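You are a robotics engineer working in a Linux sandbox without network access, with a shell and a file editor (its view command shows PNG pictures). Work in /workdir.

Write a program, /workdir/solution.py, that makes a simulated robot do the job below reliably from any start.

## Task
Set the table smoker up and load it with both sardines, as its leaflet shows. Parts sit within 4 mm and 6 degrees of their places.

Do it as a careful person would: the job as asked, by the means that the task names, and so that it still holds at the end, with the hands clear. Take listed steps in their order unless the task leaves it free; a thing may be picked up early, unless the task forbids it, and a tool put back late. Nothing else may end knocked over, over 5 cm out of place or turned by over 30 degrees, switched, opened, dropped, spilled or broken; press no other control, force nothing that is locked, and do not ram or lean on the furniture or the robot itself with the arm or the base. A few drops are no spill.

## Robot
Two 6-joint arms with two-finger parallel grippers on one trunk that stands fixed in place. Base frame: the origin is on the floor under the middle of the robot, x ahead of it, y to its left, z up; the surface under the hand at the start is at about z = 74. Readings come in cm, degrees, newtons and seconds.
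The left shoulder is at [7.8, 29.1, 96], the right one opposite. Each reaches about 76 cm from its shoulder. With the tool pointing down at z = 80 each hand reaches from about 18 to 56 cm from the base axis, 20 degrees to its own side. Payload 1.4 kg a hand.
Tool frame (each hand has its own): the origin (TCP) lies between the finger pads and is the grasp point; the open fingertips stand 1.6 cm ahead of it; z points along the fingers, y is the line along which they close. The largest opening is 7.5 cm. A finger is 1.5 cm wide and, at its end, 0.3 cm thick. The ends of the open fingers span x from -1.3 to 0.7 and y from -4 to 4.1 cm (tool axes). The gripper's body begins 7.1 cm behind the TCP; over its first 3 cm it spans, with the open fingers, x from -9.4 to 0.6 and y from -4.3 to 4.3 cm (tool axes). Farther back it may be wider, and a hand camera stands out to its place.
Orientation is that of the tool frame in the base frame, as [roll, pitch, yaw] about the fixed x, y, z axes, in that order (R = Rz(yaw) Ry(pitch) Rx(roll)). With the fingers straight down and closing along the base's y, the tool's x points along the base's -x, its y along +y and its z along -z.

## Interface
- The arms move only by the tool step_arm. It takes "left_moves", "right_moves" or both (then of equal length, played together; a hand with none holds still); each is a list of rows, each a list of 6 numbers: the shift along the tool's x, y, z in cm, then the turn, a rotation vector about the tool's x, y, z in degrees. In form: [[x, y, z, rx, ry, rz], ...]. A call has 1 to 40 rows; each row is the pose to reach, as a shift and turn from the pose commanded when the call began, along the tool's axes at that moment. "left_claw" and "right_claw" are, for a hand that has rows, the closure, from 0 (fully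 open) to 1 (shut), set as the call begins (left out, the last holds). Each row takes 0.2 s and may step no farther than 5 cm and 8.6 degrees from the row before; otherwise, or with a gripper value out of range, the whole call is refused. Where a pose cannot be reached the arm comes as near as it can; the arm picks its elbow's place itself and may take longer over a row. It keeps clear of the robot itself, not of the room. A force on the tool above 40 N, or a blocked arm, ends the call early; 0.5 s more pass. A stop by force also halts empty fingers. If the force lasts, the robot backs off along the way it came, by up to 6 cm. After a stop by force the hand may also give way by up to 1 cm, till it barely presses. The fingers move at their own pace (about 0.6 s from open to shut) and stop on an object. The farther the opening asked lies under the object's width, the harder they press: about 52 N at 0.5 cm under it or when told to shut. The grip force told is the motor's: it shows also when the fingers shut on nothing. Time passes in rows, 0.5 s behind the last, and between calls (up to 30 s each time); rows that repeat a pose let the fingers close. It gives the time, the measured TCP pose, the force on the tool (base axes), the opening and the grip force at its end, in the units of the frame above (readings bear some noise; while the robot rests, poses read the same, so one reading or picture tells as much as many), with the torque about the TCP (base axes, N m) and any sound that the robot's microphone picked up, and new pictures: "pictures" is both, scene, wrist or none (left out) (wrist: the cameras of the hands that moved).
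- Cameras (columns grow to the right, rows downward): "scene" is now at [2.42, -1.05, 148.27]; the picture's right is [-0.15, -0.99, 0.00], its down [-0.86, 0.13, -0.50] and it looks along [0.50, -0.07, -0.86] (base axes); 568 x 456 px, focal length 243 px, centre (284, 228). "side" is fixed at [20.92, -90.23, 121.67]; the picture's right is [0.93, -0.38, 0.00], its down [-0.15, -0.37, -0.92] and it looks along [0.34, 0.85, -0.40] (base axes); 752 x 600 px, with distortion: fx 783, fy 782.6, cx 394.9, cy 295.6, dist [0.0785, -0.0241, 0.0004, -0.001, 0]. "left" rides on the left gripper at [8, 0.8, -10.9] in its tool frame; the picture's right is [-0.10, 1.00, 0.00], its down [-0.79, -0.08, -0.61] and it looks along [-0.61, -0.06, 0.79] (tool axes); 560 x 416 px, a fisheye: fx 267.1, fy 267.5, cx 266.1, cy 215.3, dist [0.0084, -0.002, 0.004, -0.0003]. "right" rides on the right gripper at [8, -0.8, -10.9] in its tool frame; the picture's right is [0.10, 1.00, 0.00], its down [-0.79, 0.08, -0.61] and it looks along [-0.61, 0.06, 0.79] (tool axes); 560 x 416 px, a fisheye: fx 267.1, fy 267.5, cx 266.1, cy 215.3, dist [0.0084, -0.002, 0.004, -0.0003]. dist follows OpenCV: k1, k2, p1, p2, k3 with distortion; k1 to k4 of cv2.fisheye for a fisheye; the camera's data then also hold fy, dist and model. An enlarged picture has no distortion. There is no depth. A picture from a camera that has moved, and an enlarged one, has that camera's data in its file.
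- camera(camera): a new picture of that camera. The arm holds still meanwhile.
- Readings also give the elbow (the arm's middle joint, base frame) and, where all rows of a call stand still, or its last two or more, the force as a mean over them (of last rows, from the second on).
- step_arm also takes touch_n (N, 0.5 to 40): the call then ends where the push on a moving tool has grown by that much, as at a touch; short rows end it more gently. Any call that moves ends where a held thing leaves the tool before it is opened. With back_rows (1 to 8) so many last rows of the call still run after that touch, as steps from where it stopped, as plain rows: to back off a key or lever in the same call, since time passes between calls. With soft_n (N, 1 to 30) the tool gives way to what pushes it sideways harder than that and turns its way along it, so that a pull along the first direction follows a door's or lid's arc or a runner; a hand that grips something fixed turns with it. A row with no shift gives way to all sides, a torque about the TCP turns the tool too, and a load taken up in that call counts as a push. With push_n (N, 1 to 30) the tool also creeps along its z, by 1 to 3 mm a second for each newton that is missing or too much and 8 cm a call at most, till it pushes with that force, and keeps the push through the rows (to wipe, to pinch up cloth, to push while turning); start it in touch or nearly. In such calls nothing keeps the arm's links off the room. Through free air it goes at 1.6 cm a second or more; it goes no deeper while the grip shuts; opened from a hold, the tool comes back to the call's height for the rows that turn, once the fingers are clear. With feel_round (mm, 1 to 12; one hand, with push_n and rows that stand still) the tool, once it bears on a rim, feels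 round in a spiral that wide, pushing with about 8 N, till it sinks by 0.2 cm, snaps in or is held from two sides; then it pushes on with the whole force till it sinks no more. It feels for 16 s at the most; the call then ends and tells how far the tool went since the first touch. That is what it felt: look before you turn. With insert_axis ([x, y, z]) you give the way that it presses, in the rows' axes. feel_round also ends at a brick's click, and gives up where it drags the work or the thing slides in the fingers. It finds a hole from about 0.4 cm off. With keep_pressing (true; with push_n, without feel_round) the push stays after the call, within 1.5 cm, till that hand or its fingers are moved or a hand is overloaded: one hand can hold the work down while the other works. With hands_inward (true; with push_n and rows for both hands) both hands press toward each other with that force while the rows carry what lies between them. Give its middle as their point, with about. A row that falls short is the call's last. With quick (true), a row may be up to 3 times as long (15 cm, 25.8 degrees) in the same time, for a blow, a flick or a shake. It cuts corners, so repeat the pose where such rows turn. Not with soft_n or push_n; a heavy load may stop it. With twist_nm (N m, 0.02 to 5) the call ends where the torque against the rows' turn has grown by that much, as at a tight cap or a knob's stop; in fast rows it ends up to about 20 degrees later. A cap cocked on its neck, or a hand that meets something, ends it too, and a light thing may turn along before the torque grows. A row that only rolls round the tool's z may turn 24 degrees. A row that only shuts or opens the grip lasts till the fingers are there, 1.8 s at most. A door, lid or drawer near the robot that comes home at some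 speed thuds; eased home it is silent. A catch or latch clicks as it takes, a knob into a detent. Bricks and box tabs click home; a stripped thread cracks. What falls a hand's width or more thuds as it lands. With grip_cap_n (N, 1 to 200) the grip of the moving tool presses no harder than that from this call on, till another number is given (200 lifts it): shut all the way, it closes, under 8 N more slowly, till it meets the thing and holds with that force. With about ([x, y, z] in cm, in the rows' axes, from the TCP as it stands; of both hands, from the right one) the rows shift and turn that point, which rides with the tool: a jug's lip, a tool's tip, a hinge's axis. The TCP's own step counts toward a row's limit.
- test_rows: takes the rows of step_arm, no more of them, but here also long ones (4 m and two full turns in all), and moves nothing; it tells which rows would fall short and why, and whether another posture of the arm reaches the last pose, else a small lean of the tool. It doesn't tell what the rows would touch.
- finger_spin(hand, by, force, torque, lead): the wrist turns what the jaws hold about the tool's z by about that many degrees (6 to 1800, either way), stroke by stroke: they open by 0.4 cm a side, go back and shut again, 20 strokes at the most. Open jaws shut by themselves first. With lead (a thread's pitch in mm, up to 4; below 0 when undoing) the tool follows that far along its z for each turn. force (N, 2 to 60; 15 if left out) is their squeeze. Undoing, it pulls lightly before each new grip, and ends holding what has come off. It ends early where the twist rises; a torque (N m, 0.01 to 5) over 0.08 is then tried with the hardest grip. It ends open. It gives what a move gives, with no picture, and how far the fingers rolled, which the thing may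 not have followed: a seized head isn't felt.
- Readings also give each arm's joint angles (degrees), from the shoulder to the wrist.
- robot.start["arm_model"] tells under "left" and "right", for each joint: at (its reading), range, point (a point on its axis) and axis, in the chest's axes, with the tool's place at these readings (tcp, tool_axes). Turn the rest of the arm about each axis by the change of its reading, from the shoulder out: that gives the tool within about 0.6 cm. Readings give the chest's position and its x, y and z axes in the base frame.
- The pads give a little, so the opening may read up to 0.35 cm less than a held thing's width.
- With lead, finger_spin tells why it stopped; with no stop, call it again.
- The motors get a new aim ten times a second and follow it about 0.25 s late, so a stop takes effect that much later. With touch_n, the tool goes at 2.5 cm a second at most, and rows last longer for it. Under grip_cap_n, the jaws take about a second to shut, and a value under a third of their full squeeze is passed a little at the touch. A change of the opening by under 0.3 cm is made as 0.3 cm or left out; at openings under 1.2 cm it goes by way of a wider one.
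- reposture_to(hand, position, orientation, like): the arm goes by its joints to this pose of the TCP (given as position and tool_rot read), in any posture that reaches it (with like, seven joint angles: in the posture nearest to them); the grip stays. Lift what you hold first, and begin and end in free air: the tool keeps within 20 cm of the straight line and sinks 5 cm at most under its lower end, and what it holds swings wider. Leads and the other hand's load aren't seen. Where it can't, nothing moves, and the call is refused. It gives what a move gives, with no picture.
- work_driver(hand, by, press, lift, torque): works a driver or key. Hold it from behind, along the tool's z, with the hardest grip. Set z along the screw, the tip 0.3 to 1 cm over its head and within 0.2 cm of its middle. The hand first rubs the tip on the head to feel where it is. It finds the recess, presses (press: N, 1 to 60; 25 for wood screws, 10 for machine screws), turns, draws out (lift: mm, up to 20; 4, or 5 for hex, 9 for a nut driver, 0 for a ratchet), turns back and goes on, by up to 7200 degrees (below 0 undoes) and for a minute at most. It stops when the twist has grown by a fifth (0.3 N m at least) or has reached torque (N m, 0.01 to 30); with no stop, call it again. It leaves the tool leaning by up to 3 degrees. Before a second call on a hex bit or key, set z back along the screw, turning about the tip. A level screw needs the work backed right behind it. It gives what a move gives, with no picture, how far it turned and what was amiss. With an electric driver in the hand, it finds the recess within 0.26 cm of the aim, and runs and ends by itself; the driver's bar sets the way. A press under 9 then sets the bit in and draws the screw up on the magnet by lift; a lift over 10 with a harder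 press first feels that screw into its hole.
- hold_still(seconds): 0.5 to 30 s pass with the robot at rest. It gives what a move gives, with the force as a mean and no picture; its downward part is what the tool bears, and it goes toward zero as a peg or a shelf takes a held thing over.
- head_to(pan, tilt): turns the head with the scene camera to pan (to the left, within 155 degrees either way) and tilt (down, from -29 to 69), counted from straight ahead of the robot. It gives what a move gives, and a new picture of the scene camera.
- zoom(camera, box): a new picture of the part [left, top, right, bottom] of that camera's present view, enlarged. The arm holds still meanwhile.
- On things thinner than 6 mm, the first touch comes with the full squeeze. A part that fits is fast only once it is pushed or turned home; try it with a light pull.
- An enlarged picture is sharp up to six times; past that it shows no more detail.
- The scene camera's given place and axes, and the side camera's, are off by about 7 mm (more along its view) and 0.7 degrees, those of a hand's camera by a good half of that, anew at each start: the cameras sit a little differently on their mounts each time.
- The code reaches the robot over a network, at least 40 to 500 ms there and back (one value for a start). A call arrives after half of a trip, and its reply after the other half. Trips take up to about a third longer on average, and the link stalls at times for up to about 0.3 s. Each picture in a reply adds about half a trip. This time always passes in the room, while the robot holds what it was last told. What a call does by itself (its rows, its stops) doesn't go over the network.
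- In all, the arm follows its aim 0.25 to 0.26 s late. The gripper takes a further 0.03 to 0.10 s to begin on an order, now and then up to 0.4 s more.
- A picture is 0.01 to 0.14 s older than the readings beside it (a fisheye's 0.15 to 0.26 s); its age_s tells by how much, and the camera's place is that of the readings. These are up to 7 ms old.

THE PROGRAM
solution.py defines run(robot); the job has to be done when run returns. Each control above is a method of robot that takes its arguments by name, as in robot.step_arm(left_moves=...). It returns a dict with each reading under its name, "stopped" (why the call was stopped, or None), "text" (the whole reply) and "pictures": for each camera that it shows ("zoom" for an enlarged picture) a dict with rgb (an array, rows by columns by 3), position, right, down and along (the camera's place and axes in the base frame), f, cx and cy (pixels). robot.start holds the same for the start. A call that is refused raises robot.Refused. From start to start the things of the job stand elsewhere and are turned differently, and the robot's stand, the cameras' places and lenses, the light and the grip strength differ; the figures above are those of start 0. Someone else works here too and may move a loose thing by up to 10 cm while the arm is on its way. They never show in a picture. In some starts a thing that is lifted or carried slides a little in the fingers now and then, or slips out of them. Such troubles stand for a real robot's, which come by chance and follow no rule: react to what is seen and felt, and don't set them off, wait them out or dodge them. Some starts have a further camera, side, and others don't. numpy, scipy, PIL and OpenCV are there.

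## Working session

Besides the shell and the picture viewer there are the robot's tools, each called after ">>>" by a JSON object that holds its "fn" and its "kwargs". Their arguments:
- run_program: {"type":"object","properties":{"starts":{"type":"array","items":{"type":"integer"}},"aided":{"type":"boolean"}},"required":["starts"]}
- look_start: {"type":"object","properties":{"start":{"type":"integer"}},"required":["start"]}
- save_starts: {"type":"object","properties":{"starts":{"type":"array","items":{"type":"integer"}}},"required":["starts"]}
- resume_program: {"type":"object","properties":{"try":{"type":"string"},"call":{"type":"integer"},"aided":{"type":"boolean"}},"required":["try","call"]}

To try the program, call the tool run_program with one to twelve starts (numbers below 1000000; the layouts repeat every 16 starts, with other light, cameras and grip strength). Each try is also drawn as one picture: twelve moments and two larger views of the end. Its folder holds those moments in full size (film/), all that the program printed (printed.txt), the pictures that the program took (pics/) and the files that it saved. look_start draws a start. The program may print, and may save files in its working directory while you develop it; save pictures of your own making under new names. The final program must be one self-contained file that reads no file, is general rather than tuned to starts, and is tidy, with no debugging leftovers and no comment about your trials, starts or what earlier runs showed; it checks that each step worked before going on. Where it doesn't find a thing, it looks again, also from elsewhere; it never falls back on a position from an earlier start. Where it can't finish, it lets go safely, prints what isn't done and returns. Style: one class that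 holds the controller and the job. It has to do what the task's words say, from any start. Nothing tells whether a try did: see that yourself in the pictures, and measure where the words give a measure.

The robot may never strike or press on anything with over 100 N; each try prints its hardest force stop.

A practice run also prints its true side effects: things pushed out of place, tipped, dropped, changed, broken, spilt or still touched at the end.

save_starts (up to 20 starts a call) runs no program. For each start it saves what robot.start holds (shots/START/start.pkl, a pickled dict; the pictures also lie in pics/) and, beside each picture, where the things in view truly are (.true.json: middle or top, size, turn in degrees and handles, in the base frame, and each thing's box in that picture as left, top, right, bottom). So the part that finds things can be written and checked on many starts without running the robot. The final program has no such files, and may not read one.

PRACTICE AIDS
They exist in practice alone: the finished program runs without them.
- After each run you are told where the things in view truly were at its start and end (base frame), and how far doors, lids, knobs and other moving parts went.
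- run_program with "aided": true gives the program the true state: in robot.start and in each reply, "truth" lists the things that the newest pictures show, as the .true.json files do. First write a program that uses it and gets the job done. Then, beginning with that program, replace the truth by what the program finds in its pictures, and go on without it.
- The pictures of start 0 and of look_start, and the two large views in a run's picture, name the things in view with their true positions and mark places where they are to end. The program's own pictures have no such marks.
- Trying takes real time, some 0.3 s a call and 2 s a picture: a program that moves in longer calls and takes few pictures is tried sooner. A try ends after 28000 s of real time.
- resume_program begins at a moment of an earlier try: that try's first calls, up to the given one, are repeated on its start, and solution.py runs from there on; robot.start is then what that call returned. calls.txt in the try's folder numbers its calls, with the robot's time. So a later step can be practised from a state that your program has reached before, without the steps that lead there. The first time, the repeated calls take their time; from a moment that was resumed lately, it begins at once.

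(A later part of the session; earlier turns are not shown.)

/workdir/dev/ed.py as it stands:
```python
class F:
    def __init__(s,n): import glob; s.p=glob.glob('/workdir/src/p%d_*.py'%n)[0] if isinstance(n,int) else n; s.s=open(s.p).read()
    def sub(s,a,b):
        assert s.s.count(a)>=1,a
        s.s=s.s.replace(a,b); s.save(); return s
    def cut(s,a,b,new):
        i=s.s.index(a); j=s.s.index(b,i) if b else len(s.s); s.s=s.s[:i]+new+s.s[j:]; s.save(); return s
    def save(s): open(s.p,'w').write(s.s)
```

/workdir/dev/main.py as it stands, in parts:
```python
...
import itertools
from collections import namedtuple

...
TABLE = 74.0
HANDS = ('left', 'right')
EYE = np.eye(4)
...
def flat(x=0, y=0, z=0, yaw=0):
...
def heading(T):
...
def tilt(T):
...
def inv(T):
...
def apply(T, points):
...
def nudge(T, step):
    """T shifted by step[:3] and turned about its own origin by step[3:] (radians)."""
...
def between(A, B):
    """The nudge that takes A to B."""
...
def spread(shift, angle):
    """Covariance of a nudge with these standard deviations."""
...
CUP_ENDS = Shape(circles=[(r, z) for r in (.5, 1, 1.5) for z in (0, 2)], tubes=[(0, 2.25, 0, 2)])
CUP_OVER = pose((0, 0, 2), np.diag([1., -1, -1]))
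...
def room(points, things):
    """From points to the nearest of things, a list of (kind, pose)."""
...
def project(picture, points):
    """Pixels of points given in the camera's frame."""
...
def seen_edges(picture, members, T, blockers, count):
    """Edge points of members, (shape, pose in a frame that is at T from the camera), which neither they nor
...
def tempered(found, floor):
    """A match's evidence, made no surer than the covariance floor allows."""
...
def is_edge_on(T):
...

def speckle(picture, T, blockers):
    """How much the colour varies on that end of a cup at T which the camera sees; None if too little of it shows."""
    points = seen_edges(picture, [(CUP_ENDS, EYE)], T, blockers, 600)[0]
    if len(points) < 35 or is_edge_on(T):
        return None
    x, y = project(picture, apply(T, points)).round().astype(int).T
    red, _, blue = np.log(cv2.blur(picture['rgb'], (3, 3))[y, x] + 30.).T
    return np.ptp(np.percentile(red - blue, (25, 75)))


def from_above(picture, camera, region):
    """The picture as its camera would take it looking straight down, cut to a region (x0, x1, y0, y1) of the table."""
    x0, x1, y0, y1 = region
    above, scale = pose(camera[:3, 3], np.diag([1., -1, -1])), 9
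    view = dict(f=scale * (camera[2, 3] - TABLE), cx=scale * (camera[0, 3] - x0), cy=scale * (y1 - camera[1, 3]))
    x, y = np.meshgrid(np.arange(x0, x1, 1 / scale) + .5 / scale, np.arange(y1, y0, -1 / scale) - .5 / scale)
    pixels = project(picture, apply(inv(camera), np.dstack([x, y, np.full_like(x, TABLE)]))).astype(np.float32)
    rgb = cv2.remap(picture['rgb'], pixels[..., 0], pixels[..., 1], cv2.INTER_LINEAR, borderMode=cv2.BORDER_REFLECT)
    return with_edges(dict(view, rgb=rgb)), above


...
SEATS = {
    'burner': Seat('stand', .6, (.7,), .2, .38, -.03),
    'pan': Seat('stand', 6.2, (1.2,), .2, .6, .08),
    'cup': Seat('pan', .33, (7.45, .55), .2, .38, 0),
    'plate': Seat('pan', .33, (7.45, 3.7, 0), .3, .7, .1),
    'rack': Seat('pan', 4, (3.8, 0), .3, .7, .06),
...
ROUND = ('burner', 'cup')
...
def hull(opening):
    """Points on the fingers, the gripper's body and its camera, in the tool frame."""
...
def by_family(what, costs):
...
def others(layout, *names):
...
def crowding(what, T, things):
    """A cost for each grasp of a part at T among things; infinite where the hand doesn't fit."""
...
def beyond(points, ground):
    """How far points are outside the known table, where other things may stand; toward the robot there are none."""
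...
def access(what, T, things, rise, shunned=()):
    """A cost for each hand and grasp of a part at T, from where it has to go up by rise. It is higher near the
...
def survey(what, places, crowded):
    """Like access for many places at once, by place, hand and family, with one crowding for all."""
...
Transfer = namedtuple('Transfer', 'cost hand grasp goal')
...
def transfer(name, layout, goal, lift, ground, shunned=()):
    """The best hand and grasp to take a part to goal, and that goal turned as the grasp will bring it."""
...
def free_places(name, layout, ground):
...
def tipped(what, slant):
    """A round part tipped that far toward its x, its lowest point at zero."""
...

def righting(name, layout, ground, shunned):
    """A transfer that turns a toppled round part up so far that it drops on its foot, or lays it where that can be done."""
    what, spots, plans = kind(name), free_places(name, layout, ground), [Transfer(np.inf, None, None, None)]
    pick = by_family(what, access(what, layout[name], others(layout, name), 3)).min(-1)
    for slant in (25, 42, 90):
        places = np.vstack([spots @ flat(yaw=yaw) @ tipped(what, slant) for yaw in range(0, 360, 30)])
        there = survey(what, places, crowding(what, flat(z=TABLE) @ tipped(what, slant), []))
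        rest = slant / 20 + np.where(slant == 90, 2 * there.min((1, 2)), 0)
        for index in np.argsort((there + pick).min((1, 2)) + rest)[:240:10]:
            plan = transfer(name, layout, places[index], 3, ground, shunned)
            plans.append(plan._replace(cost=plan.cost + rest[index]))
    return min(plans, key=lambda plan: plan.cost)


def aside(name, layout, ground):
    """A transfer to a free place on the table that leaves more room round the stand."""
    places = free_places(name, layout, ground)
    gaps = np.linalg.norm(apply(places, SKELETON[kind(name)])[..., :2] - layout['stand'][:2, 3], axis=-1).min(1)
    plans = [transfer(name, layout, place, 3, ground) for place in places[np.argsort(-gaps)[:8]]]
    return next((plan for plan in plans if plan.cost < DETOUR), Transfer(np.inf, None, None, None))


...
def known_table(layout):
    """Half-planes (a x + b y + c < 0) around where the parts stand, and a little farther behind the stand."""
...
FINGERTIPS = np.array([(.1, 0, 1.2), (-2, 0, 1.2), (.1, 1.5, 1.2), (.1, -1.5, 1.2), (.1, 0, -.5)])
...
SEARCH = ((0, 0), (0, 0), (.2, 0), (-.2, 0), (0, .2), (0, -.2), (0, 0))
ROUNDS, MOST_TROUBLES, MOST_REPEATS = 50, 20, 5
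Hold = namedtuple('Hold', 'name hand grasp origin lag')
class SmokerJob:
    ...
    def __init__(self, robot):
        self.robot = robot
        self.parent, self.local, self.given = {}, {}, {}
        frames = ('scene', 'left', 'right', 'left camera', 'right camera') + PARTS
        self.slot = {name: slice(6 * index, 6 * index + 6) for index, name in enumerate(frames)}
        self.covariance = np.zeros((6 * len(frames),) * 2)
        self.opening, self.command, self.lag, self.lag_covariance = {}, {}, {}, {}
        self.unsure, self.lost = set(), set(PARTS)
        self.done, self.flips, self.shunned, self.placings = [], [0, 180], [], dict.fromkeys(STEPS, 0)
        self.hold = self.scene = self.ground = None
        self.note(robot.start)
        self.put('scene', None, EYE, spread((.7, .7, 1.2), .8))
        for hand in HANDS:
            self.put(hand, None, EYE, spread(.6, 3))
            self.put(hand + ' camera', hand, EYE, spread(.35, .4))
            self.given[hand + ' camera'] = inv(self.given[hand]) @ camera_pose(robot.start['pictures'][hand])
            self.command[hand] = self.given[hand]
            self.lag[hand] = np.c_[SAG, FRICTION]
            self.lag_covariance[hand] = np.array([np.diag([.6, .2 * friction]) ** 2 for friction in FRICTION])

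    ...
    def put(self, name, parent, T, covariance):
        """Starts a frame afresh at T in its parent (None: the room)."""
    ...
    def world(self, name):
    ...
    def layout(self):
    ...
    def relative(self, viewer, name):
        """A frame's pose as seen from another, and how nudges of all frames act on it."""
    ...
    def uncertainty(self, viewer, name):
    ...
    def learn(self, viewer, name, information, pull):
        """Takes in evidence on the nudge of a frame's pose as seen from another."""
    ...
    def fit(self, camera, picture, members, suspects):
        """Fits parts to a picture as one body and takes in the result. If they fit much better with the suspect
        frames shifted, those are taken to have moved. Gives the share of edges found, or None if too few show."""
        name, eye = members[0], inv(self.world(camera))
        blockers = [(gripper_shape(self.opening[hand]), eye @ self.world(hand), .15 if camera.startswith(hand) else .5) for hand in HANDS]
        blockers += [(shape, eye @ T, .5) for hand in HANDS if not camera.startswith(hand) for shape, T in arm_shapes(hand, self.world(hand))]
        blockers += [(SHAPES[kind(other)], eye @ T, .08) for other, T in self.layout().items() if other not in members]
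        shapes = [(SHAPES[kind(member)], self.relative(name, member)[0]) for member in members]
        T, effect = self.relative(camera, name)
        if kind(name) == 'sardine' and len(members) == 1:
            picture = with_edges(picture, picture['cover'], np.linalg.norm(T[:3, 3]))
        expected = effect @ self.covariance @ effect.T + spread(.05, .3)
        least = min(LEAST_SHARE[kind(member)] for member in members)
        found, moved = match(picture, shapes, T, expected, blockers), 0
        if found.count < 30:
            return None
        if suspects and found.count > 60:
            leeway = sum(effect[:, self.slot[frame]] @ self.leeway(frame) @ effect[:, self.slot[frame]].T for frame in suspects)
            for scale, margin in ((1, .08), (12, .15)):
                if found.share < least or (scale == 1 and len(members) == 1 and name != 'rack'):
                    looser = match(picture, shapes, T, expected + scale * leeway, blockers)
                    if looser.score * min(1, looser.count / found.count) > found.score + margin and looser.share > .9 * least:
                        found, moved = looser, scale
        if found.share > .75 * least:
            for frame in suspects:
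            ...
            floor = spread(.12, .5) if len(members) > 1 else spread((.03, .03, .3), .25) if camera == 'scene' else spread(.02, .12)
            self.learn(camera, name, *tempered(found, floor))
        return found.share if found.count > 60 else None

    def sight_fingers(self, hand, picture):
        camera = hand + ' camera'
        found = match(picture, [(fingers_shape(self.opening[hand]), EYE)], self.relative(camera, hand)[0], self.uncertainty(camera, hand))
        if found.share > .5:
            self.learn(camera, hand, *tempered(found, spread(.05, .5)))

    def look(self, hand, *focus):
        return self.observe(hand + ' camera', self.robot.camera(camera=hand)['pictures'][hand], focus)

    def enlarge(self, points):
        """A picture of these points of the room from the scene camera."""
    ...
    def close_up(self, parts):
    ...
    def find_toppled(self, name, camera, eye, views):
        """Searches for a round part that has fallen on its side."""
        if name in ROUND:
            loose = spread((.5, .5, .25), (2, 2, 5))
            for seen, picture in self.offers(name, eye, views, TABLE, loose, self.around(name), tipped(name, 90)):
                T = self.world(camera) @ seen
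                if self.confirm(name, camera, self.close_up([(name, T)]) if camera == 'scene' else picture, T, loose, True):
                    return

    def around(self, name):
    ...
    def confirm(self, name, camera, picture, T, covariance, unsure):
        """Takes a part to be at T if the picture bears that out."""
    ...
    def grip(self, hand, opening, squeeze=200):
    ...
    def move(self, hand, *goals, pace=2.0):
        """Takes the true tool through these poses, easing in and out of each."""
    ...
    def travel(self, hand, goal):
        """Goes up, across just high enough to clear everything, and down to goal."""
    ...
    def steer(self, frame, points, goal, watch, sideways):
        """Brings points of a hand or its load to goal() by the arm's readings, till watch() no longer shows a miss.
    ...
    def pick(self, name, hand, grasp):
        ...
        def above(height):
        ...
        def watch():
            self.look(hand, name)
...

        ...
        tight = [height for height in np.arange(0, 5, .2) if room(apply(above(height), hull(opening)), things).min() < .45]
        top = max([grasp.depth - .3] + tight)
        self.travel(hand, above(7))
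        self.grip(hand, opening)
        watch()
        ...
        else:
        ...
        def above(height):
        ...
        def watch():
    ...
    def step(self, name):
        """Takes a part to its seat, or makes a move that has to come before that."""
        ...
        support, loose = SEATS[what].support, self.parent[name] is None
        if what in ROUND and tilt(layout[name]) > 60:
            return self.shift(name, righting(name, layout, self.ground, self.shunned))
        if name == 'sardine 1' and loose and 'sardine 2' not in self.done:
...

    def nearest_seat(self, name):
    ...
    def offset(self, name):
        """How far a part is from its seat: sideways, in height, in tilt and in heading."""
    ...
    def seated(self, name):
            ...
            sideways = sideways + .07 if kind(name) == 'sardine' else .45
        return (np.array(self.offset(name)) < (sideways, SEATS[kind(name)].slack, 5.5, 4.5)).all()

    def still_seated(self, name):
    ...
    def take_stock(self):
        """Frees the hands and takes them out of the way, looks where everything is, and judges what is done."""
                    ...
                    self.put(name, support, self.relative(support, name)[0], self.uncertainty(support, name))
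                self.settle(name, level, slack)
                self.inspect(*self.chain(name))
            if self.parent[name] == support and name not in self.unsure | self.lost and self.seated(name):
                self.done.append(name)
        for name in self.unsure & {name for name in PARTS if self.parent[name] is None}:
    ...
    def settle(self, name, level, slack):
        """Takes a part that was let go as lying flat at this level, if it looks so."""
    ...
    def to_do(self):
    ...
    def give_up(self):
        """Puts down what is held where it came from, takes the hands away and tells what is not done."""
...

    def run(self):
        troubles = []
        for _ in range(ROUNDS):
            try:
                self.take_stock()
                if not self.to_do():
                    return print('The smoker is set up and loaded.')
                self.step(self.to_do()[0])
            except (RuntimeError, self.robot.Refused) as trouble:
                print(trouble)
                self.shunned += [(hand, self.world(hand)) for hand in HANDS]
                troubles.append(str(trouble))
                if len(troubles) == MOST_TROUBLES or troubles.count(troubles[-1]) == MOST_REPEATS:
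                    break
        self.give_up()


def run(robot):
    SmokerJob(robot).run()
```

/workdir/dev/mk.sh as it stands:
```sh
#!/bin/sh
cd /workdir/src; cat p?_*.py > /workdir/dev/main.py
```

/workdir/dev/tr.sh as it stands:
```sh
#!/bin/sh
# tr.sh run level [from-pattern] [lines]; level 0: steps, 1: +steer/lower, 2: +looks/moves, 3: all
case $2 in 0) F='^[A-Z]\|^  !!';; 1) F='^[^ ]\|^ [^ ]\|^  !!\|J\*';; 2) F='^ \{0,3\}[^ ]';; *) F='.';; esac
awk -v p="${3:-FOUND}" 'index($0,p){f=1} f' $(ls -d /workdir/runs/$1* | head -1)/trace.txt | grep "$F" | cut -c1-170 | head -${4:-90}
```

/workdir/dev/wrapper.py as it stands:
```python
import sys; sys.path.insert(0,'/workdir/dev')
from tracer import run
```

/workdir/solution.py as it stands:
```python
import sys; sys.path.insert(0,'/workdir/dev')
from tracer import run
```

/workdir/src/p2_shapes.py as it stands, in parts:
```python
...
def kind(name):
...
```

```bash
cd /workdir/dev; cat > _e.py <<'EOF'
from ed import F
F(3).cut("def speckle(", "def from_above(", '''def faces_as_taken(picture, T, blockers):
    """Whether the end of a cup at T that the camera sees looks as it should, the top speckled with chips and the bottom
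    plain; None if too little of it shows."""
    points = seen_edges(picture, [(CUP_ENDS, EYE)], T, blockers, 600)[0]
    if len(points) < 35 or is_edge_on(T):
        return None
    x, y = project(picture, apply(T, points)).round().astype(int).T
    blue = np.log(cv2.blur(picture['rgb'], (3, 3))[y, x, 2] + 30.)
    return (np.median(np.abs(blue[2:] - blue[:-2])) > .09) == (T[:3, 2] @ T[:3, 3] < 0)


''')
f = F(4)
f.cut("def righting(", "def aside(", '''def righting(name, layout, ground, shunned):
    """A transfer that turns a round part from its side so far that it drops on its foot, or from upside down onto its side.
    Where that can't be done, it lays the part as it is where it can."""
    what, spots, plans = kind(name), free_places(name, layout, ground), [Transfer(np.inf, None, None, None)]
    pick = by_family(what, access(what, layout[name], others(layout, name), 3)).min(-1)
    for slant, cost in ((25, 1.2), (42, 2.1), (90, 4.5)) if tilt(layout[name]) > 60 else ((80, 0), (0, 4.5)):
        places = np.vstack([spots @ flat(yaw=yaw) @ tipped(what, slant) for yaw in range(0, 360, 30)])
        there = survey(what, places, crowding(what, flat(z=TABLE) @ tipped(what, slant), []))
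        rest = cost + np.where(slant % 90, 0, 2 * there.min((1, 2)))
        for index in np.argsort((there + pick).min((1, 2)) + rest)[:240:10]:
            plan = transfer(name, layout, places[index], 3, ground, shunned)
            plans.append(plan._replace(cost=plan.cost + rest[index]))
    return min(plans, key=lambda plan: plan.cost)


''')
f = F(5)
f.sub("""        self.hold = self.scene = self.ground = None
""", """        self.hold = self.scene = self.ground = self.attempt = None
        self.cup_upside_down = False
""")
f.sub("""            self.learn(camera, name, *tempered(found, floor))
        return found.share if found.count > 60 else None
""", """            self.learn(camera, name, *tempered(found, floor))
        if members == ['cup'] and name in self.unsure and found.share > least:
            self.orient_cup(faces_as_taken(picture, found.pose, blockers))
        return found.share if found.count > 60 else None

    def orient_cup(self, as_taken):
        \"\"\"On its side, the cup's frame is turned to point to its top; standing, it points up even if the cup doesn't.\"\"\"
        if as_taken is not None:
            on_side = tilt(self.world('cup')) > 60
            self.cup_upside_down = not (as_taken or on_side)
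            if on_side and not as_taken:
                self.local['cup'] = self.local['cup'] @ CUP_OVER
""")
f.sub("""        \"\"\"Searches for a round part that has fallen on its side.\"\"\"
        if name in ROUND:
""", """        \"\"\"Searches for a round part that was let go and has fallen on its side.\"\"\"
        if name in ROUND and name in self.unsure:
""")
f.sub("""tipped(name, 90)):
                T = self.world(camera) @ seen
""", """tipped(name, 90)):
                T = self.world(camera) @ seen
                if is_edge_on(seen) or beyond(T[:3, 3], self.ground) > 10:
                    continue
""")
f.sub("""        top = max([grasp.depth - .3] + tight)
""", """        top = max([grasp.depth - .3] + tight)
        self.attempt = hand, above(0)
""")
f.sub("""        if what in ROUND and tilt(layout[name]) > 60:
""", """        if what in ROUND and tilt(layout[name]) > 60 or name == 'cup' and self.cup_upside_down:
""")
f.sub("""        return (np.array(self.offset(name)) < (sideways, SEATS[kind(name)].slack, 5.5, 4.5)).all()
""", """        in_place = (np.array(self.offset(name)) < (sideways, SEATS[kind(name)].slack, 5.5, 4.5)).all()
        return in_place and not (name == 'cup' and self.cup_upside_down)
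""")
f.sub("""                self.settle(name, level, slack)
                self.inspect""", """                self.settle(name, level, slack)
                if name == 'rack' and name not in self.unsure and self.offset(name)[0] > .5:  # one wire taken for the next
                    self.put(name, support, inv(self.world(support)) @ self.nearest_seat(name), spread((.2, .2, .02), (.1, .1, 1)))
                self.inspect""")
f.cut("    def run(self):", "def run(robot)", '''    def run(self):
        troubles = Counter()
        for _ in range(ROUNDS):
            try:
                self.attempt = None
                self.take_stock()
                if not self.to_do():
                    return print('The smoker is set up and loaded.')
                self.step(self.to_do()[0])
            except (RuntimeError, self.robot.Refused) as trouble:
                print(trouble)
                self.shunned += [(hand, self.world(hand)) for hand in HANDS] + [self.attempt] * bool(self.attempt)
                troubles[len(self.done)] += 1
                if troubles[len(self.done)] == MOST_TROUBLES:
                    break
        self.give_up()


''')
f.sub("ROUNDS, MOST_TROUBLES, MOST_REPEATS = 50, 20, 5", "ROUNDS, MOST_TROUBLES = 50, 10  # for the job, for one step")
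F(1).sub("from collections import namedtuple", "from collections import Counter, namedtuple")
EOF
python _e.py; sh mk.sh; cat t_top2.py
```

```text
from lay import *
def lean(T): return -round(np.degrees(np.arctan2(T[2,0],-T[2,2])))
for s in map(int,sys.argv[1:]):
    rng=np.random.default_rng(s); L0=layout(s); g=known_table(L0)
    for k in range(2):
        L=dict(L0)
        while True:
            T=flat(*(L0['burner'][:2,3]+rng.normal(0,5,2)),TABLE,rng.uniform(0,360))@tipped('burner',90)
            if room(apply(T,SKELETON['burner']),others(L,'burner')).min()>.1 and room(apply(T,[[0,0,1.]]),others(L,'burner'))>2.4: break
        L['burner']=T; txt='%d (%.0f %.0f d%.0f)'%(s,*T[:2,3],np.degrees(np.arctan2(T[1,2],T[0,2]))); t=time.time()
        for i in range(3):
            p=righting('burner',L,g,())
            if p.cost==np.inf: txt+=' INF'; break
            txt+=' | %.1f %s %d>%d at %.0f %.0f slant %.0f'%(p.cost,p.hand[0],lean(L['burner']@p.grasp.pose),lean(p.goal@p.grasp.pose),*p.goal[:2,3],tilt(p.goal))
            L['burner']=p.goal
            if tilt(p.goal)<60: break
        print(txt,'%.0fs'%(time.time()-t),flush=True)
```

```bash
cd /workdir/dev; cat > t_top3.py <<'EOF'
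from lay import *
def lean(T): return -round(np.degrees(np.arctan2(T[2,0],-T[2,2])))
for s in map(int,sys.argv[1:]):
    L=layout(s); g=known_table(L)
    txt='%d (%.0f %.0f)'%(s,*L['cup'][:2,3]); t=time.time()
    for i in range(5):
        was=tilt(L['cup'])
        p=righting('cup',L,g,())
        if p.cost==np.inf: txt+=' INF'; break
        txt+=' | %.1f %s %d>%d at %.0f %.0f slant %.0f'%(p.cost,p.hand[0],lean(L['cup']@p.grasp.pose),lean(p.goal@p.grasp.pose),*p.goal[:2,3],tilt(p.goal))
        L['cup']=p.goal
        if was<60 and tilt(p.goal)>60:
            z=p.goal[:3,2]; L['cup']=flat(*p.goal[:2,3],TABLE,np.degrees(np.arctan2(z[1],z[0])))@tipped('cup',90)@CUP_OVER
        if was>60 and tilt(p.goal)<60: break
    print(txt,'%.0fs'%(time.time()-t),flush=True)
EOF
OMP_NUM_THREADS=1 python t_top3.py 0 1 2 3 4 5 & OMP_NUM_THREADS=1 python t_top3.py 9 10 11 12 13 15; wait
```

```text
9 (36 -8) | 1.4 l 45>-35 at 34 18 slant 80 | 4.6 l -25>47 at 34 18 slant 25 42s
0 (31 -18) | 1.4 r 45>-35 at 32 -22 slant 80 | 4.3 l 50>-27 at 36 -16 slant 25 43s
10 (38 -18) | 1.5 r 45>-35 at 34 -18 slant 80 | 4.6 r -25>43 at 50 6 slant 25 36s
1 (31 -6) | 1.9 r 50>-30 at 32 -6 slant 80 | 4.6 r -25>47 at 62 -8 slant 25 41s
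11 (37 -13) | 1.4 r 45>-35 at 50 -20 slant 80 | 6.0 r -15>51 at 38 -14 slant 25 40s
2 (27 -12) | 1.4 r 45>-35 at 24 -22 slant 80 INF 35s
12 (33 -17) | 1.4 r 45>-35 at 32 -12 slant 80 | 4.2 l 50>-18 at 34 -12 slant 25 39s
3 (57 -16) | 2.2 r 50>-30 at 40 -10 slant 80 | 6.0 l 40>-25 at 30 12 slant 25 47s
13 (29 -7) | 1.4 r 45>-35 at 50 -24 slant 80 | 5.9 r -15>51 at 34 -10 slant 25 40s
4 (32 -13) | 1.4 r 45>-35 at 40 -10 slant 80 | 4.3 l 50>-18 at 32 -14 slant 25 46s
15 (32 -11) | 1.4 r 45>-35 at 28 -8 slant 80 | 5.6 r -25>47 at 30 -18 slant 25 40s
5 (26 -4) | 1.4 r 45>-35 at 32 -16 slant 80 | 4.7 r -25>41 at 58 -16 slant 25 41s
```

```bash
cd /workdir/dev; cat > _e.py <<'EOF'
from ed import F
F(4).sub("rest = cost + np.where(slant % 90, 0, 2 * there.min((1, 2)))", "rest = cost + np.where(slant % 90, 0, 2 * there.min((1, 2))) + .04 * np.abs(places[:, 0, 3] - 40)")
EOF
python _e.py; sh mk.sh; cd ..; sed -n 280,300p runs/025_start47/trace.txt | cut -c1-140; grep -n "left the tool" runs/025_start47/calls.txt | cut -c1-200; awk 'NR>=262 && NR<=290' runs/025_start47/calls.txt | cut -c1-120
```

```text
 lower right 0.1 10 [-.04 -.02] side 0.10 z[-.04 .08] F [-1 -2 2]
   #75 r cup*61 [.10 -.14 -.04][0.5 0.0 -0.1] 
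  grip right 0.0 -> 4.42 10.0
  move r 9 dq [0.0 -5.2 -2.2 7.4 0.0 -0.0] qerr [-0.1 -0.1 0.2 0.4 0.1 -0.0] err [-.19 -.18 -.01] F [0 -0 -4]
   #76 r cup*70 [-.02 .02 .19][-0.3 0.0 -0.3] 
SEAT cup far [45.5 -6.5 80.5] strain 0.0
DROP cup from 90.7 [32.2 -11.0 74.1]
TROUBLE the right hand was stopped: stopped in row 12 (right hand): the held thing left the tool; 
 relax right
  grip right 5.4 -> 5.38 0.0
  move r 12 dq [-0.0 -0.5 -11.9 12.4 0.0 -0.0] qerr [-0.1 0.3 -0.1 0.1 0.0 -0.1] err [.02 -.03 -.15] F [-4 -3 -4]
   #77 r cup*7 [.00 -.22 .07][-0.5 0.2 0.2] 
  move r 29 dq [-52.3 -9.9 17.1 -7.0 -15.8 67.2] qerr [0.1 0.2 0.0 -0.1 0.0 -0.1] err [.06 .02 -.10] F [-4 2 -2]
   #78 s   
   #79 s cup 16  
   #80 s sar2*80 [.00 -.00 -.00][0.0 0.0 0.0] 
   #81 s cup*12 [.00 .00 .00][0.0 0.0 0.0] 
   #82 s cup*82 [.06 .06 .52][3.7 1.1 -0.7] 
FOUND cup[39 -5]0 missing 
PICK cup right lean -5 [-0.2 0.1 2.4] side -31 t=443
  move r 41 dq [68.2 25.8 4.2 -38.3 -16.3 -84.3] qerr [2.6 -5.5 -1.9 7.7 -7.2 1.8] err [-.38 -.53 5.07] F [-17 -2 27]
262 652.2 s reposture_to
263 652.5 s zoom
264 653.7 s zoom
265 655.0 s zoom
266 656.3 s zoom
267 676.3 s step_arm
268 685.5 s step_arm
269 686.6 s step_arm
270 687.8 s reposture_to
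271 688.1 s zoom
272 689.4 s zoom
273 690.6 s zoom
274 691.8 s zoom
275 710.9 s step_arm
276 712.4 s step_arm
277 714.1 s step_arm
278 714.5 s camera
279 718.1 s step_arm
280 727.0 s step_arm
281 728.2 s reposture_to
282 728.6 s zoom
283 729.8 s zoom
284 731.1 s zoom
285 732.2 s zoom
286 751.3 s step_arm
287 752.6 s step_arm
288 754.3 s step_arm
289 754.8 s camera
290 758.4 s step_arm
```

```bash
cd /workdir; awk '$2>395 && $2<460' runs/025_start47/calls.txt | cut -c1-120 | tr '\n' ';'; ls runs/025_start47/obs | sed -n 76,80p
```

```text
183 395.6 s step_arm;184 397.4 s step_arm;185 399.1 s step_arm;186 400.7 s step_arm;187 402.4 s step_arm;188 404.1 s step_arm;189 405.8 s step_arm;190 407.5 s step_arm;191 409.3 s step_arm;192 411.0 s step_arm;193 411.4 s camera;194 416.1 s step_arm;195 419.3 s step_arm;196 419.7 s camera;197 425.6 s step_arm;198 427.0 s step_arm;199 429.1 s step_arm;200 432.7 s step_arm;201 433.1 s camera;202 441.4 s step_arm;203 442.6 s reposture_to;204 443.0 s zoom;205 444.2 s zoom;206 445.5 s zoom;207 446.8 s zoom;208 447.8 s zoom;209 448.4 s zoom;210 450.6 s zoom;076.pkl
077.pkl
078.pkl
079.pkl
080.pkl
```

```bash
cd /workdir; cp runs/025_start47/obs/078.pkl dev/inject.pkl; echo 3 > dev/limit; cp dev/wrapper.py solution.py
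```

```text
(no output)
```

>>> {"fn": "resume_program", "kwargs": {"try": "025_start47", "call": 203, "aided": true}}

```text
start 47: the program ran to its end; ended at 1102 s after 231 calls; force stops 3, the hardest at 46 N; side effects: none; picture: runs/026_start47/film.png
truly, at the start (base frame, cm): smoker stand middle [54.2, 1.4, 77.7], turned -180.0 degrees; spirit burner middle [43.1, -11.6, 75.8], turned 19.0 degrees; smoke pan middle [52.1, 24.0, 77.9], turned -92.0 degrees; wood chip cup middle [31.8, -11.1, 75.0], turned 33.0 degrees; drip plate middle [54.1, -24.7, 75.7], turned -82.0 degrees; wire rack middle [36.2, -29.5, 75.5], turned -65.0 degrees; sardine middle [29.6, 5.5, 75.2], turned -90.0 degrees; sardine middle [35.2, 5.5, 75.2], turned -90.0 degrees; smoker lid middle [33.9, 25.5, 75.9], turned -93.0 degrees; sardine tray middle [32.4, 5.5, 74.4], turned -90.0 degrees; wall clamp middle [37.4, -48.3, 76.5], turned 0.0 degrees; end wall middle [42.2, -49.0, 78.5], turned -90.0 degrees
truly, at the end (base frame, cm): smoker stand middle [44.8, -6.7, 77.7], turned -105.0 degrees; spirit burner middle [44.7, -6.7, 76.4], turned 94.0 degrees; smoke pan middle [44.9, -6.8, 84.1], turned -105.0 degrees; wood chip cup middle [32.2, -13.2, 76.3], turned 180.0 degrees; drip plate middle [54.7, -24.6, 75.7], turned -86.0 degrees; wire rack middle [36.2, -29.5, 75.5], turned -65.0 degrees; sardine middle [29.5, 5.5, 75.2], turned -90.0 degrees; sardine middle [35.1, 5.5, 75.2], turned -90.0 degrees; smoker lid middle [33.9, 25.5, 75.9], turned -93.0 degrees; wall clamp middle [37.4, -48.3, 76.5], turned 0.0 degrees; end wall middle [42.2, -49.0, 78.5], turned -90.0 degrees; wall clamp middle [37.4, -58.7, 76.5], turned 0.0 degrees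; long wall middle [47.0, -53.5, 78.5], turned -90.0 degrees; end wall middle [42.2, -58.0, 78.5], turned -90.0 degrees; draining rack middle [44.6, -53.5, 75.0], turned -90.0 degrees; long wall middle [51.8, -53.5, 78.5], turned -90.0 degrees
done 2 looks 100 real 585 [(487, 'right  12 (right hand): force on tool passed i'), (534, 'right  8 (right hand): force on tool passed it'), (539, 'right  17 (right hand): force on tool passed i'), (609, 'put cup'), (719, 'put cup'), (810, 'not found: cup'), (858, 'not found: cup'), (904, 'not found: cup'), (952, 'not found: cup'), (999, 'not found: cup'), (1046, 'not found: cup'), (1094, 'not found: cup'), (1102, 'Not done: cup, plate, rack, sardine 1, sardine')]
```

```bash
cd /workdir; sh dev/tr.sh 026_start47 2 "#" 130 | cut -c1-140 | grep -v "^  move\|^  grip" | head -90
```

```text
   #1 s cup*44 [-.00 .00 -.00][-0.0 -0.0 0.0] 
   #2 s cup*91 [.10 .11 .62][1.4 2.0 -1.4] 
FOUND cup[39 -5]1 missing 
PICK cup right lean 45 [-0.6 0.2 2.4] side 165 t=448
   #3 r  [.99 .13 -1.56][0.5 0.4 4.5] 
TROUBLE the right hand was stopped: stopped in row 12 (right hand): the force on the tool passed i
   #4 s   
   #5 s   
   #6 s cup*92 [.01 .02 .07][-0.2 0.1 -0.1] 
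PICK cup right lean -10 [-0.3 0.1 2.5] side -15 t=495
   #7 r cup*68 [-.81 .09 1.11][0.6 -1.6 -2.7] 
TROUBLE the right hand was stopped: stopped in row 8 (right hand): the force on the tool passed it
TROUBLE the right hand was stopped: stopped in row 17 (right hand): the force on the tool passed i
   #8 s   
   #9 s   
   #10 s cup*91 [-.00 .01 .00][-0.2 0.0 -0.0] 
PICK cup right lean -10 [-0.3 0.1 2.5] side -15 t=548
   #11 r  [-.24 .22 -.34][1.0 0.6 -0.3] 
   #12 r  [.07 .13 -.05][-0.0 0.1 0.1] 
   #13 r  [-.07 -.04 -.04][0.1 -0.0 -0.1] 
 steer right 2 [.01 .09] side 0.09 z[-.10 -.09]
 lower right 0.1 3 [-.06 -.09] side 0.11 z[.06 .07] F [-0 1 2]
   #14 r lid 47 [-.01 .01 -.08][0.0 0.2 0.0] 
   #15 r cup*66 [.10 -.06 .07][1.5 0.3 0.5] 
PUT cup [44.0 -22.0 74.0] 165
   #16 r cupJ*83 [-.00 .16 -.05][-8.7 0.2 -1.3] 
   #17 s cupJ*61 handJ* [.15 -.08 .25][3.9 1.2 -1.7] 
   #18 r cup*92 [.01 .00 -.06][-0.4 0.3 -0.4] 
   #19 s cup*52 [-.01 .02 .03][0.2 0.2 -0.0] 
 lower cup -0.1 4 [-.11 .01] side 0.11 z[.11 .11] F [-6 0 5]
 relax right
   #20 r cup*98 [.11 .06 -.01][1.8 0.0 -0.2] 
   #21 s   
   #22 s   
   #23 s cup*83 [.00 -.01 -.00][0.3 0.1 -0.1] 
PICK cup right lean 45 [0.0 0.6 2.4] side -105 t=663
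   #24 r cup*65 [.45 .58 -.23][-0.2 -1.3 -2.2] 
   #25 r sar2 26 cup*79 [.08 .11 .03][0.1 0.1 0.2] 
   #26 r sar2 32 cup*75 [-.02 -.01 .02][0.0 -0.0 0.0] 
 steer right 1 [-.05 .01] side 0.05 z[.01 .03]
 lower right 0.1 5 [.32 -.03] side 0.32 z[-.14 -.10] F [-1 0 3]
   #27 r cup*78 [-.01 -.05 -.09][0.0 0.1 -0.3] 
   #28 r cup*93 sar2 39 [.05 .04 -.09][0.4 0.2 -0.0] 
PUT cup [32.0 -12.0 76.2] -0
   #29 r cup*90 [.01 -.01 .07][0.2 0.0 0.1] 
   #30 s  [.01 -.04 -.04][-0.0 -0.1 -0.0] 
   #31 r cup*95 [.00 -.01 .04][0.0 0.0 -0.0] 
   #32 s  [.01 -.02 -.02][0.0 -0.1 -0.0] 
 lower cup -0.1 4 [-.17 -.45] side 0.48 z[.15 .15] F [-1 -1 6]
 relax right
   #33 r cup*22 [.11 .09 .00][0.1 0.1 0.0] 
   #34 s   
   #35 s cup 32  
   #36 s sar1*82 [.00 -.00 -.00][0.0 -0.0 0.0] 
   #37 s cup*25 [.00 .00 .00][0.0 0.0 0.0] 
   #38 l   
   #39 l   
   #40 r   
   #41 r cup*58 [-.06 .03 -.10][0.4 -1.1 -0.7] 
   #42 r   
FOUND  missing {'cup'}
TROUBLE not found: cup
   #43 s   
   #44 s cup 35  
   #45 s sar1*82 [.00 -.00 -.00][0.0 -0.0 0.0] 
   #46 s sar2*80 [.00 .00 -.00][0.0 0.0 0.0] 
   #47 s cup*23 [.00 .00 .00][0.0 0.0 0.0] 
   #48 l rac 29  
   #49 l   
   #50 r   
   #51 r cup*57 [-.01 .14 -.21][-1.0 2.3 1.7] 
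   #52 r   
FOUND  missing {'cup'}
TROUBLE not found: cup
   #53 s   
   #54 s cup 31  
   #55 s sar1*82 [.00 -.00 -.00][0.0 -0.0 0.0] 
   #56 s cup*27 [.00 .00 .00][0.0 0.0 0.0] 
   #57 l rac 31  
   #58 l   
   #59 r   
   #60 r cup*48 [-.01 -.01 .12][-2.1 1.7 1.3] 
   #61 r   
FOUND  missing {'cup'}
TROUBLE not found: cup
```

```bash
cd /workdir/dev; python ov.py 026_start47 a.png c3 k.8 3 7 11 33 37r 41; grep -A3 "^   #3 r\|^   #7 r" ../runs/026_start47/trace.txt | cut -c1-170
```

```text
   #3 r  [.99 .13 -1.56][0.5 0.4 4.5] 
TROUBLE the right hand was stopped: stopped in row 12 (right hand): the force on the tool passed i
  move r 26 dq [-74.5 -19.5 -20.1 82.4 67.7 -67.8] qerr [-0.4 6.2 0.3 1.1 6.9 0.9] err [.12 1.98 -2.21] F [2 -0 -0]
   #4 s   
--
   #7 r cup*68 [-.81 .09 1.11][0.6 -1.6 -2.7] 
TROUBLE the right hand was stopped: stopped in row 8 (right hand): the force on the tool passed it
TROUBLE the right hand was stopped: stopped in row 17 (right hand): the force on the tool passed i
  move r 34 dq [-66.4 -24.6 6.8 14.5 20.0 63.9] qerr [0.0 5.1 1.6 -6.8 6.7 -1.8] err [2.56 1.16 -3.24] F [6 -0 1]
```

View /workdir/v/a.png

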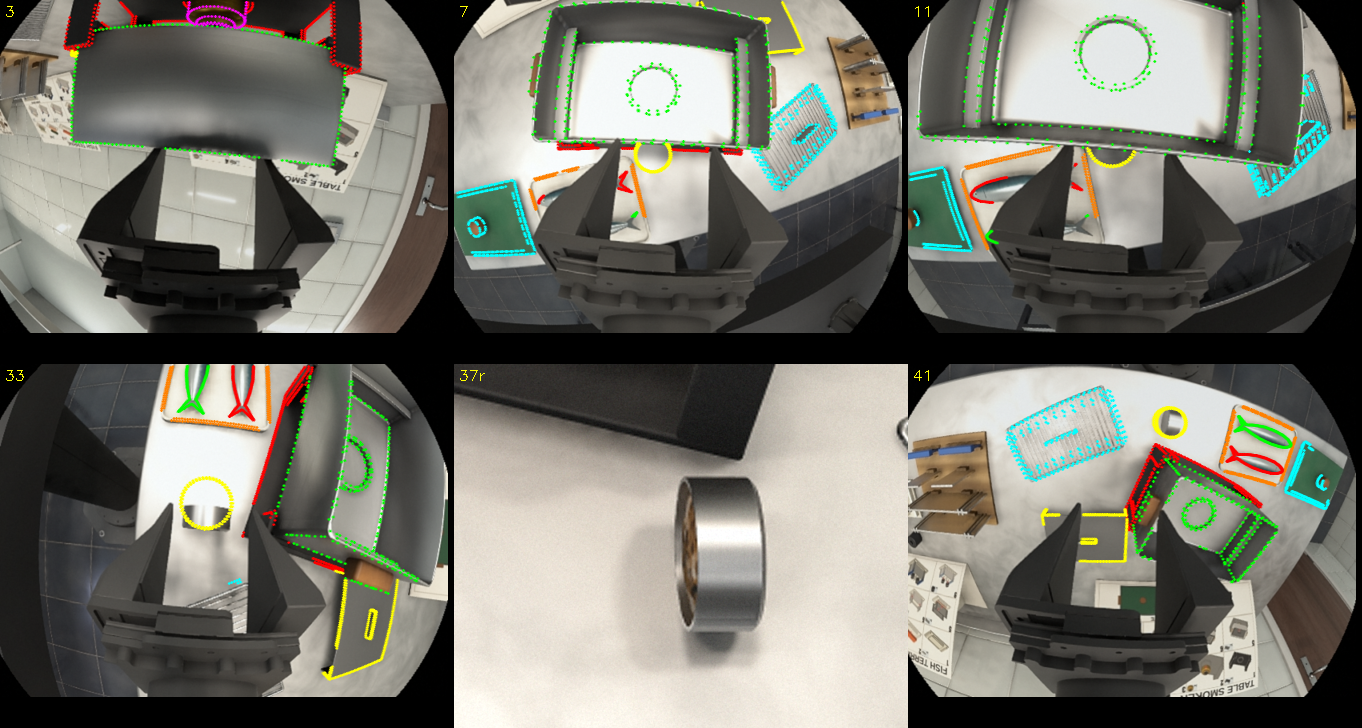

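```bash
cd /workdir/dev; cat > _e.py <<'EOF'
from ed import F
f = F(5)
f.sub("""                if is_edge_on(seen) or beyond(T[:3, 3], self.ground) > 10:
                    continue
                if self.confirm(name, camera, self.close_up([(name, T)]) if camera == 'scene' else picture, T, loose, True):
                    return
""", """                if beyond(T[:3, 3], self.ground) < 10:
                    if self.confirm(name, camera, self.close_up([(name, T)]) if camera == 'scene' else picture, T, loose, True):
                        return
""")
f.cut("        tight = [height for", "        for _ in range(3):\n            self.steer(hand, FINGERTIPS", """        top = max(grasp.depth - .3, highest(opening, .45))
        first = max(7, top + 3, highest(max(opening, self.opening[hand]), 2) + 1)
        self.attempt = hand, above(0)
        self.travel(hand, above(first))
        self.grip(hand, opening)
        watch()
        for height in np.linspace(first, top + 1.3, 2 + int((first - top) / 7))[1:]:
            self.move(hand, above(height), pace=1.2)
            watch()
""")
f.sub("""        wide, things = min(grasp.opening + 1, 7.5)""", """        def highest(opening, gap):
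            \"\"\"The height from which on down the hand comes nearer than gap to other things.\"\"\"
            heights = np.arange(0, 18, .2)
            gaps = room(apply(above(0), hull(opening)) + heights[:, None, None] * [0, 0, 1], things).min(1)
            return heights[gaps < gap].max(initial=0)

        wide, things = min(grasp.opening + 1, 7.5)""")
f.sub("""            T, upright = self.relative(support, name)[0], kind(name) in ROUND
            doubt = self.uncertainty(support, name) + spread(.12, 3 if upright else 1.2)
            self.put(name, support, flat(*T[:3, 3], heading(T)) if upright else T, doubt)
""", """            T, rocks = self.relative(support, name)[0], kind(name) in ROUND
            doubt = self.uncertainty(support, name) + spread(.12, 3 if rocks else 1.2)
            self.put(name, support, at_rest(T) if rocks else T, doubt)
            if name == 'cup' and self.cup_upside_down:
                self.orient_cup(False)
""")
F(4).sub("""def righting(""", """def at_rest(T):
    \"\"\"A round part rocked from T onto its foot or its side, whichever is nearer.\"\"\"
    axis, lying = T[:3, 2], tilt(T) > 60
    about = np.cross([0, 0, 1], axis)
    return nudge(T, np.r_[0, 0, 0, about / (np.linalg.norm(about) + 1e-9) * np.radians(90 * lying - tilt(T))])


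def righting(""")
F(3).sub("""def is_edge_on(T):
    return abs(T[:3, 2] @ T[:3, 3]) < .25 * np.linalg.norm(T[:3, 3])


""", "").sub("""    if len(points) < 35 or is_edge_on(T):
""", """    facing = -T[:3, 2] @ T[:3, 3] / np.linalg.norm(T[:3, 3])
    if len(points) < 35 or abs(facing) < .25:
""").sub("== (T[:3, 2] @ T[:3, 3] < 0)", "== (facing > 0)")
EOF
python _e.py; sh mk.sh; python -c "
from main import *
for s in (10,42,80,95):
    T=flat(30,2,74,40)@tipped('cup',s)@flat(yaw=70); R=at_rest(T); print(round(tilt(R),2), np.degrees(between(T,R)[3:]).round(1))
"; cd ..; awk '$2>640 && $2<780' runs/026_start47/calls.txt | cut -c1-120 | tr '\n' ';'; sed -n '/#19 s/,/#36/p' runs/026_start47/trace.txt | grep -c .
```

```text
0.0 [ 6.4 -7.7 -0. ]
0.0 [ 27.  -32.2  -0. ]
90.0 [-6.4  7.7 -0. ]
90.0 [ 3.2 -3.8  0. ]
257 641.3 s step_arm;258 643.0 s step_arm;259 644.7 s step_arm;260 646.5 s step_arm;261 648.3 s step_arm;262 649.7 s step_arm;263 651.5 s step_arm;264 655.0 s step_arm;265 655.5 s camera;266 662.0 s step_arm;267 663.1 s reposture_to;268 663.5 s zoom;269 664.7 s zoom;270 665.9 s zoom;271 690.7 s step_arm;272 692.6 s step_arm;273 693.0 s camera;274 697.0 s step_arm;275 697.4 s camera;276 700.2 s step_arm;277 700.7 s camera;278 703.3 s step_arm;279 705.1 s step_arm;280 706.8 s step_arm;281 708.5 s step_arm;282 710.2 s step_arm;283 710.6 s camera;284 716.0 s step_arm;285 719.0 s step_arm;286 719.3 s camera;287 729.5 s step_arm;288 738.4 s step_arm;289 739.7 s step_arm;290 740.1 s camera;291 741.7 s zoom;292 744.1 s step_arm;293 744.5 s camera;294 746.1 s zoom;295 748.3 s step_arm;296 750.0 s step_arm;297 751.8 s step_arm;298 753.5 s step_arm;299 755.2 s step_arm;300 756.5 s step_arm;301 758.5 s step_arm;302 762.1 s step_arm;303 762.5 s camera;304 770.7 s step_arm;305 771.8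 s reposture_to;306 772.2 s zoom;307 773.2 s zoom;308 774.6 s zoom;309 775.7 s zoom;310 776.6 s zoom;311 777.2 s zoom;69
```

>>> {"fn": "resume_program", "kwargs": {"try": "025_start47", "call": 203, "aided": true}}

```text
start 47: the program ran to its end; ended at 1012 s after 221 calls; force stops 0; side effects: none; picture: runs/027_start47/film.png
truly, at the start (base frame, cm): smoker stand middle [54.2, 1.4, 77.7], turned -180.0 degrees; spirit burner middle [43.1, -11.6, 75.8], turned 19.0 degrees; smoke pan middle [52.1, 24.0, 77.9], turned -92.0 degrees; wood chip cup middle [31.8, -11.1, 75.0], turned 33.0 degrees; drip plate middle [54.1, -24.7, 75.7], turned -82.0 degrees; wire rack middle [36.2, -29.5, 75.5], turned -65.0 degrees; sardine middle [29.6, 5.5, 75.2], turned -90.0 degrees; sardine middle [35.2, 5.5, 75.2], turned -90.0 degrees; smoker lid middle [33.9, 25.5, 75.9], turned -93.0 degrees; sardine tray middle [32.4, 5.5, 74.4], turned -90.0 degrees; wall clamp middle [37.4, -48.3, 76.5], turned 0.0 degrees; end wall middle [42.2, -49.0, 78.5], turned -90.0 degrees
truly, at the end (base frame, cm): smoker stand middle [44.8, -6.7, 77.7], turned -105.0 degrees; smoke pan middle [44.9, -6.8, 84.1], turned -105.0 degrees; wood chip cup middle [44.9, -6.9, 81.6], turned -162.0 degrees; drip plate middle [54.6, -24.8, 75.7], turned -85.0 degrees; wire rack middle [36.2, -29.5, 75.5], turned -65.0 degrees; sardine middle [29.5, 5.5, 75.2], turned -90.0 degrees; sardine middle [35.1, 5.5, 75.2], turned -90.0 degrees; smoker lid middle [33.9, 25.5, 75.9], turned -93.0 degrees; wall clamp middle [37.4, -48.3, 76.5], turned 0.0 degrees; end wall middle [42.2, -49.0, 78.5], turned -90.0 degrees; wall clamp middle [37.4, -58.7, 76.5], turned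 0.0 degrees; long wall middle [47.0, -53.5, 78.5], turned -90.0 degrees; end wall middle [42.2, -58.0, 78.5], turned -90.0 degrees; draining rack middle [44.6, -53.5, 75.0], turned -90.0 degrees; long wall middle [51.8, -53.5, 78.5], turned -90.0 degrees; sardine tray middle [32.3, 5.5, 74.4], turned -90.0 degrees
done 3 looks 78 real 503 [(517, 'fingers do not get round cup'), (596, 'put cup'), (707, 'put cup'), (827, 'put cup'), (1006, 'The smoker is set up and loaded.')]
```

```bash
cd /workdir; rm dev/inject.pkl dev/limit; sh dev/tr.sh 027_start47 1 "#" 60 | cut -c1-140
```

```text
FOUND cup[39 -5]1 missing 
PICK cup right lean 0 [-0.1 0.1 2.4] side -30 t=448
 steer right 1 [.08 .02] side 0.09 z[.03 .07]
 lower right 0.1 3 [.02 .01] side 0.05 z[12.51 12.55] F [-5 -4 8]
 steer right 2 [.09 .03] side 0.10 z[-.15 -.10]
 lower right 0.1 3 [-.02 -.03] side 0.06 z[12.43 12.48] F [-7 -4 9]
 steer right 2 [.00 .07] side 0.07 z[-.01 .03]
 lower right 0.1 3 [-.05 -.08] side 0.12 z[12.40 12.46] F [-8 -5 8]
TROUBLE the fingers do not get round the cup
PICK cup right lean -10 [-0.3 0.1 2.5] side -15 t=527
 steer right 1 [.14 -.00] side 0.16 z[-.09 -.04]
 lower right 0.1 3 [.02 -.00] side 0.02 z[.03 .05] F [1 0 2]
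PUT cup [44.0 -22.0 74.0] 165
   #19 r cupJ*92 [-.03 .25 .37][-10.1 -0.2 -1.0] 
   #20 s cupJ*60 handJ* [-.00 -.01 .06][3.8 1.2 -1.8] 
 lower cup -0.1 4 [.19 -.03] side 0.19 z[.13 .13] F [-7 -0 8]
 relax right
PICK cup right lean 45 [0.0 0.6 2.4] side -106 t=650
 steer right 1 [.21 -.07] side 0.23 z[-.18 -.14]
 lower right 0.1 4 [-.20 -.00] side 0.21 z[.01 .03] F [-1 -1 3]
PUT cup [32.0 -12.0 76.2] -0
 lower cup -0.1 4 [.05 -.42] side 0.42 z[.09 .09] F [-2 -1 8]
 relax right
PICK cup right lean 65 [-0.0 -0.9 2.1] side -91 t=761
 steer right 1 [-.06 .03] side 0.07 z[.09 .10]
 lower right 0.1 3 [.05 .03] side 0.06 z[.03 .05] F [-1 -1 2]
PUT cup [44.0 18.0 74.9] -62
 lower cup -0.1 1 [.13 .21] side 0.25 z[.01 .01] F [-6 -7 1]
 relax right
   #55 s cupJ*83 [-.38 -.18 .10][0.3 -1.3 0.9] 
PICK cup left lean 30 [-0.4 0.2 2.5] side 90 t=870
 steer left 1 [.01 .03] side 0.04 z[-.02 -.01]
 lower left 0.1 3 [-.07 .08] side 0.12 z[-.01 .02] F [0 0 2]
SEAT cup far [45.1 -6.4 80.6] strain 0.0
 steer cup 2 [.06 .03] side 0.07 z[.12 .12]
 lower cup 6.5 7 [.03 -.02] side 0.04 z[-.46 -.46] F [-1 1 1]
 lower cup 1.4 12 [.15 -.12] side 0.19 z[-.19 -.19] F [-3 3 1]
 steer cup 3 [.01 .04] side 0.04 z[.05 .05]
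 lower cup 0.0 6 [-.09 -.03] side 0.09 z[-.22 -.22] F [2 -2 8]
 relax left
SEATED cup [.11 .01 .04 .00] true [-0.1 -0.0 0.1 -0.0 0.0] err[.02 -.06 -.06 -.00]
TROUBLE The smoker is set up and loaded.
END
```

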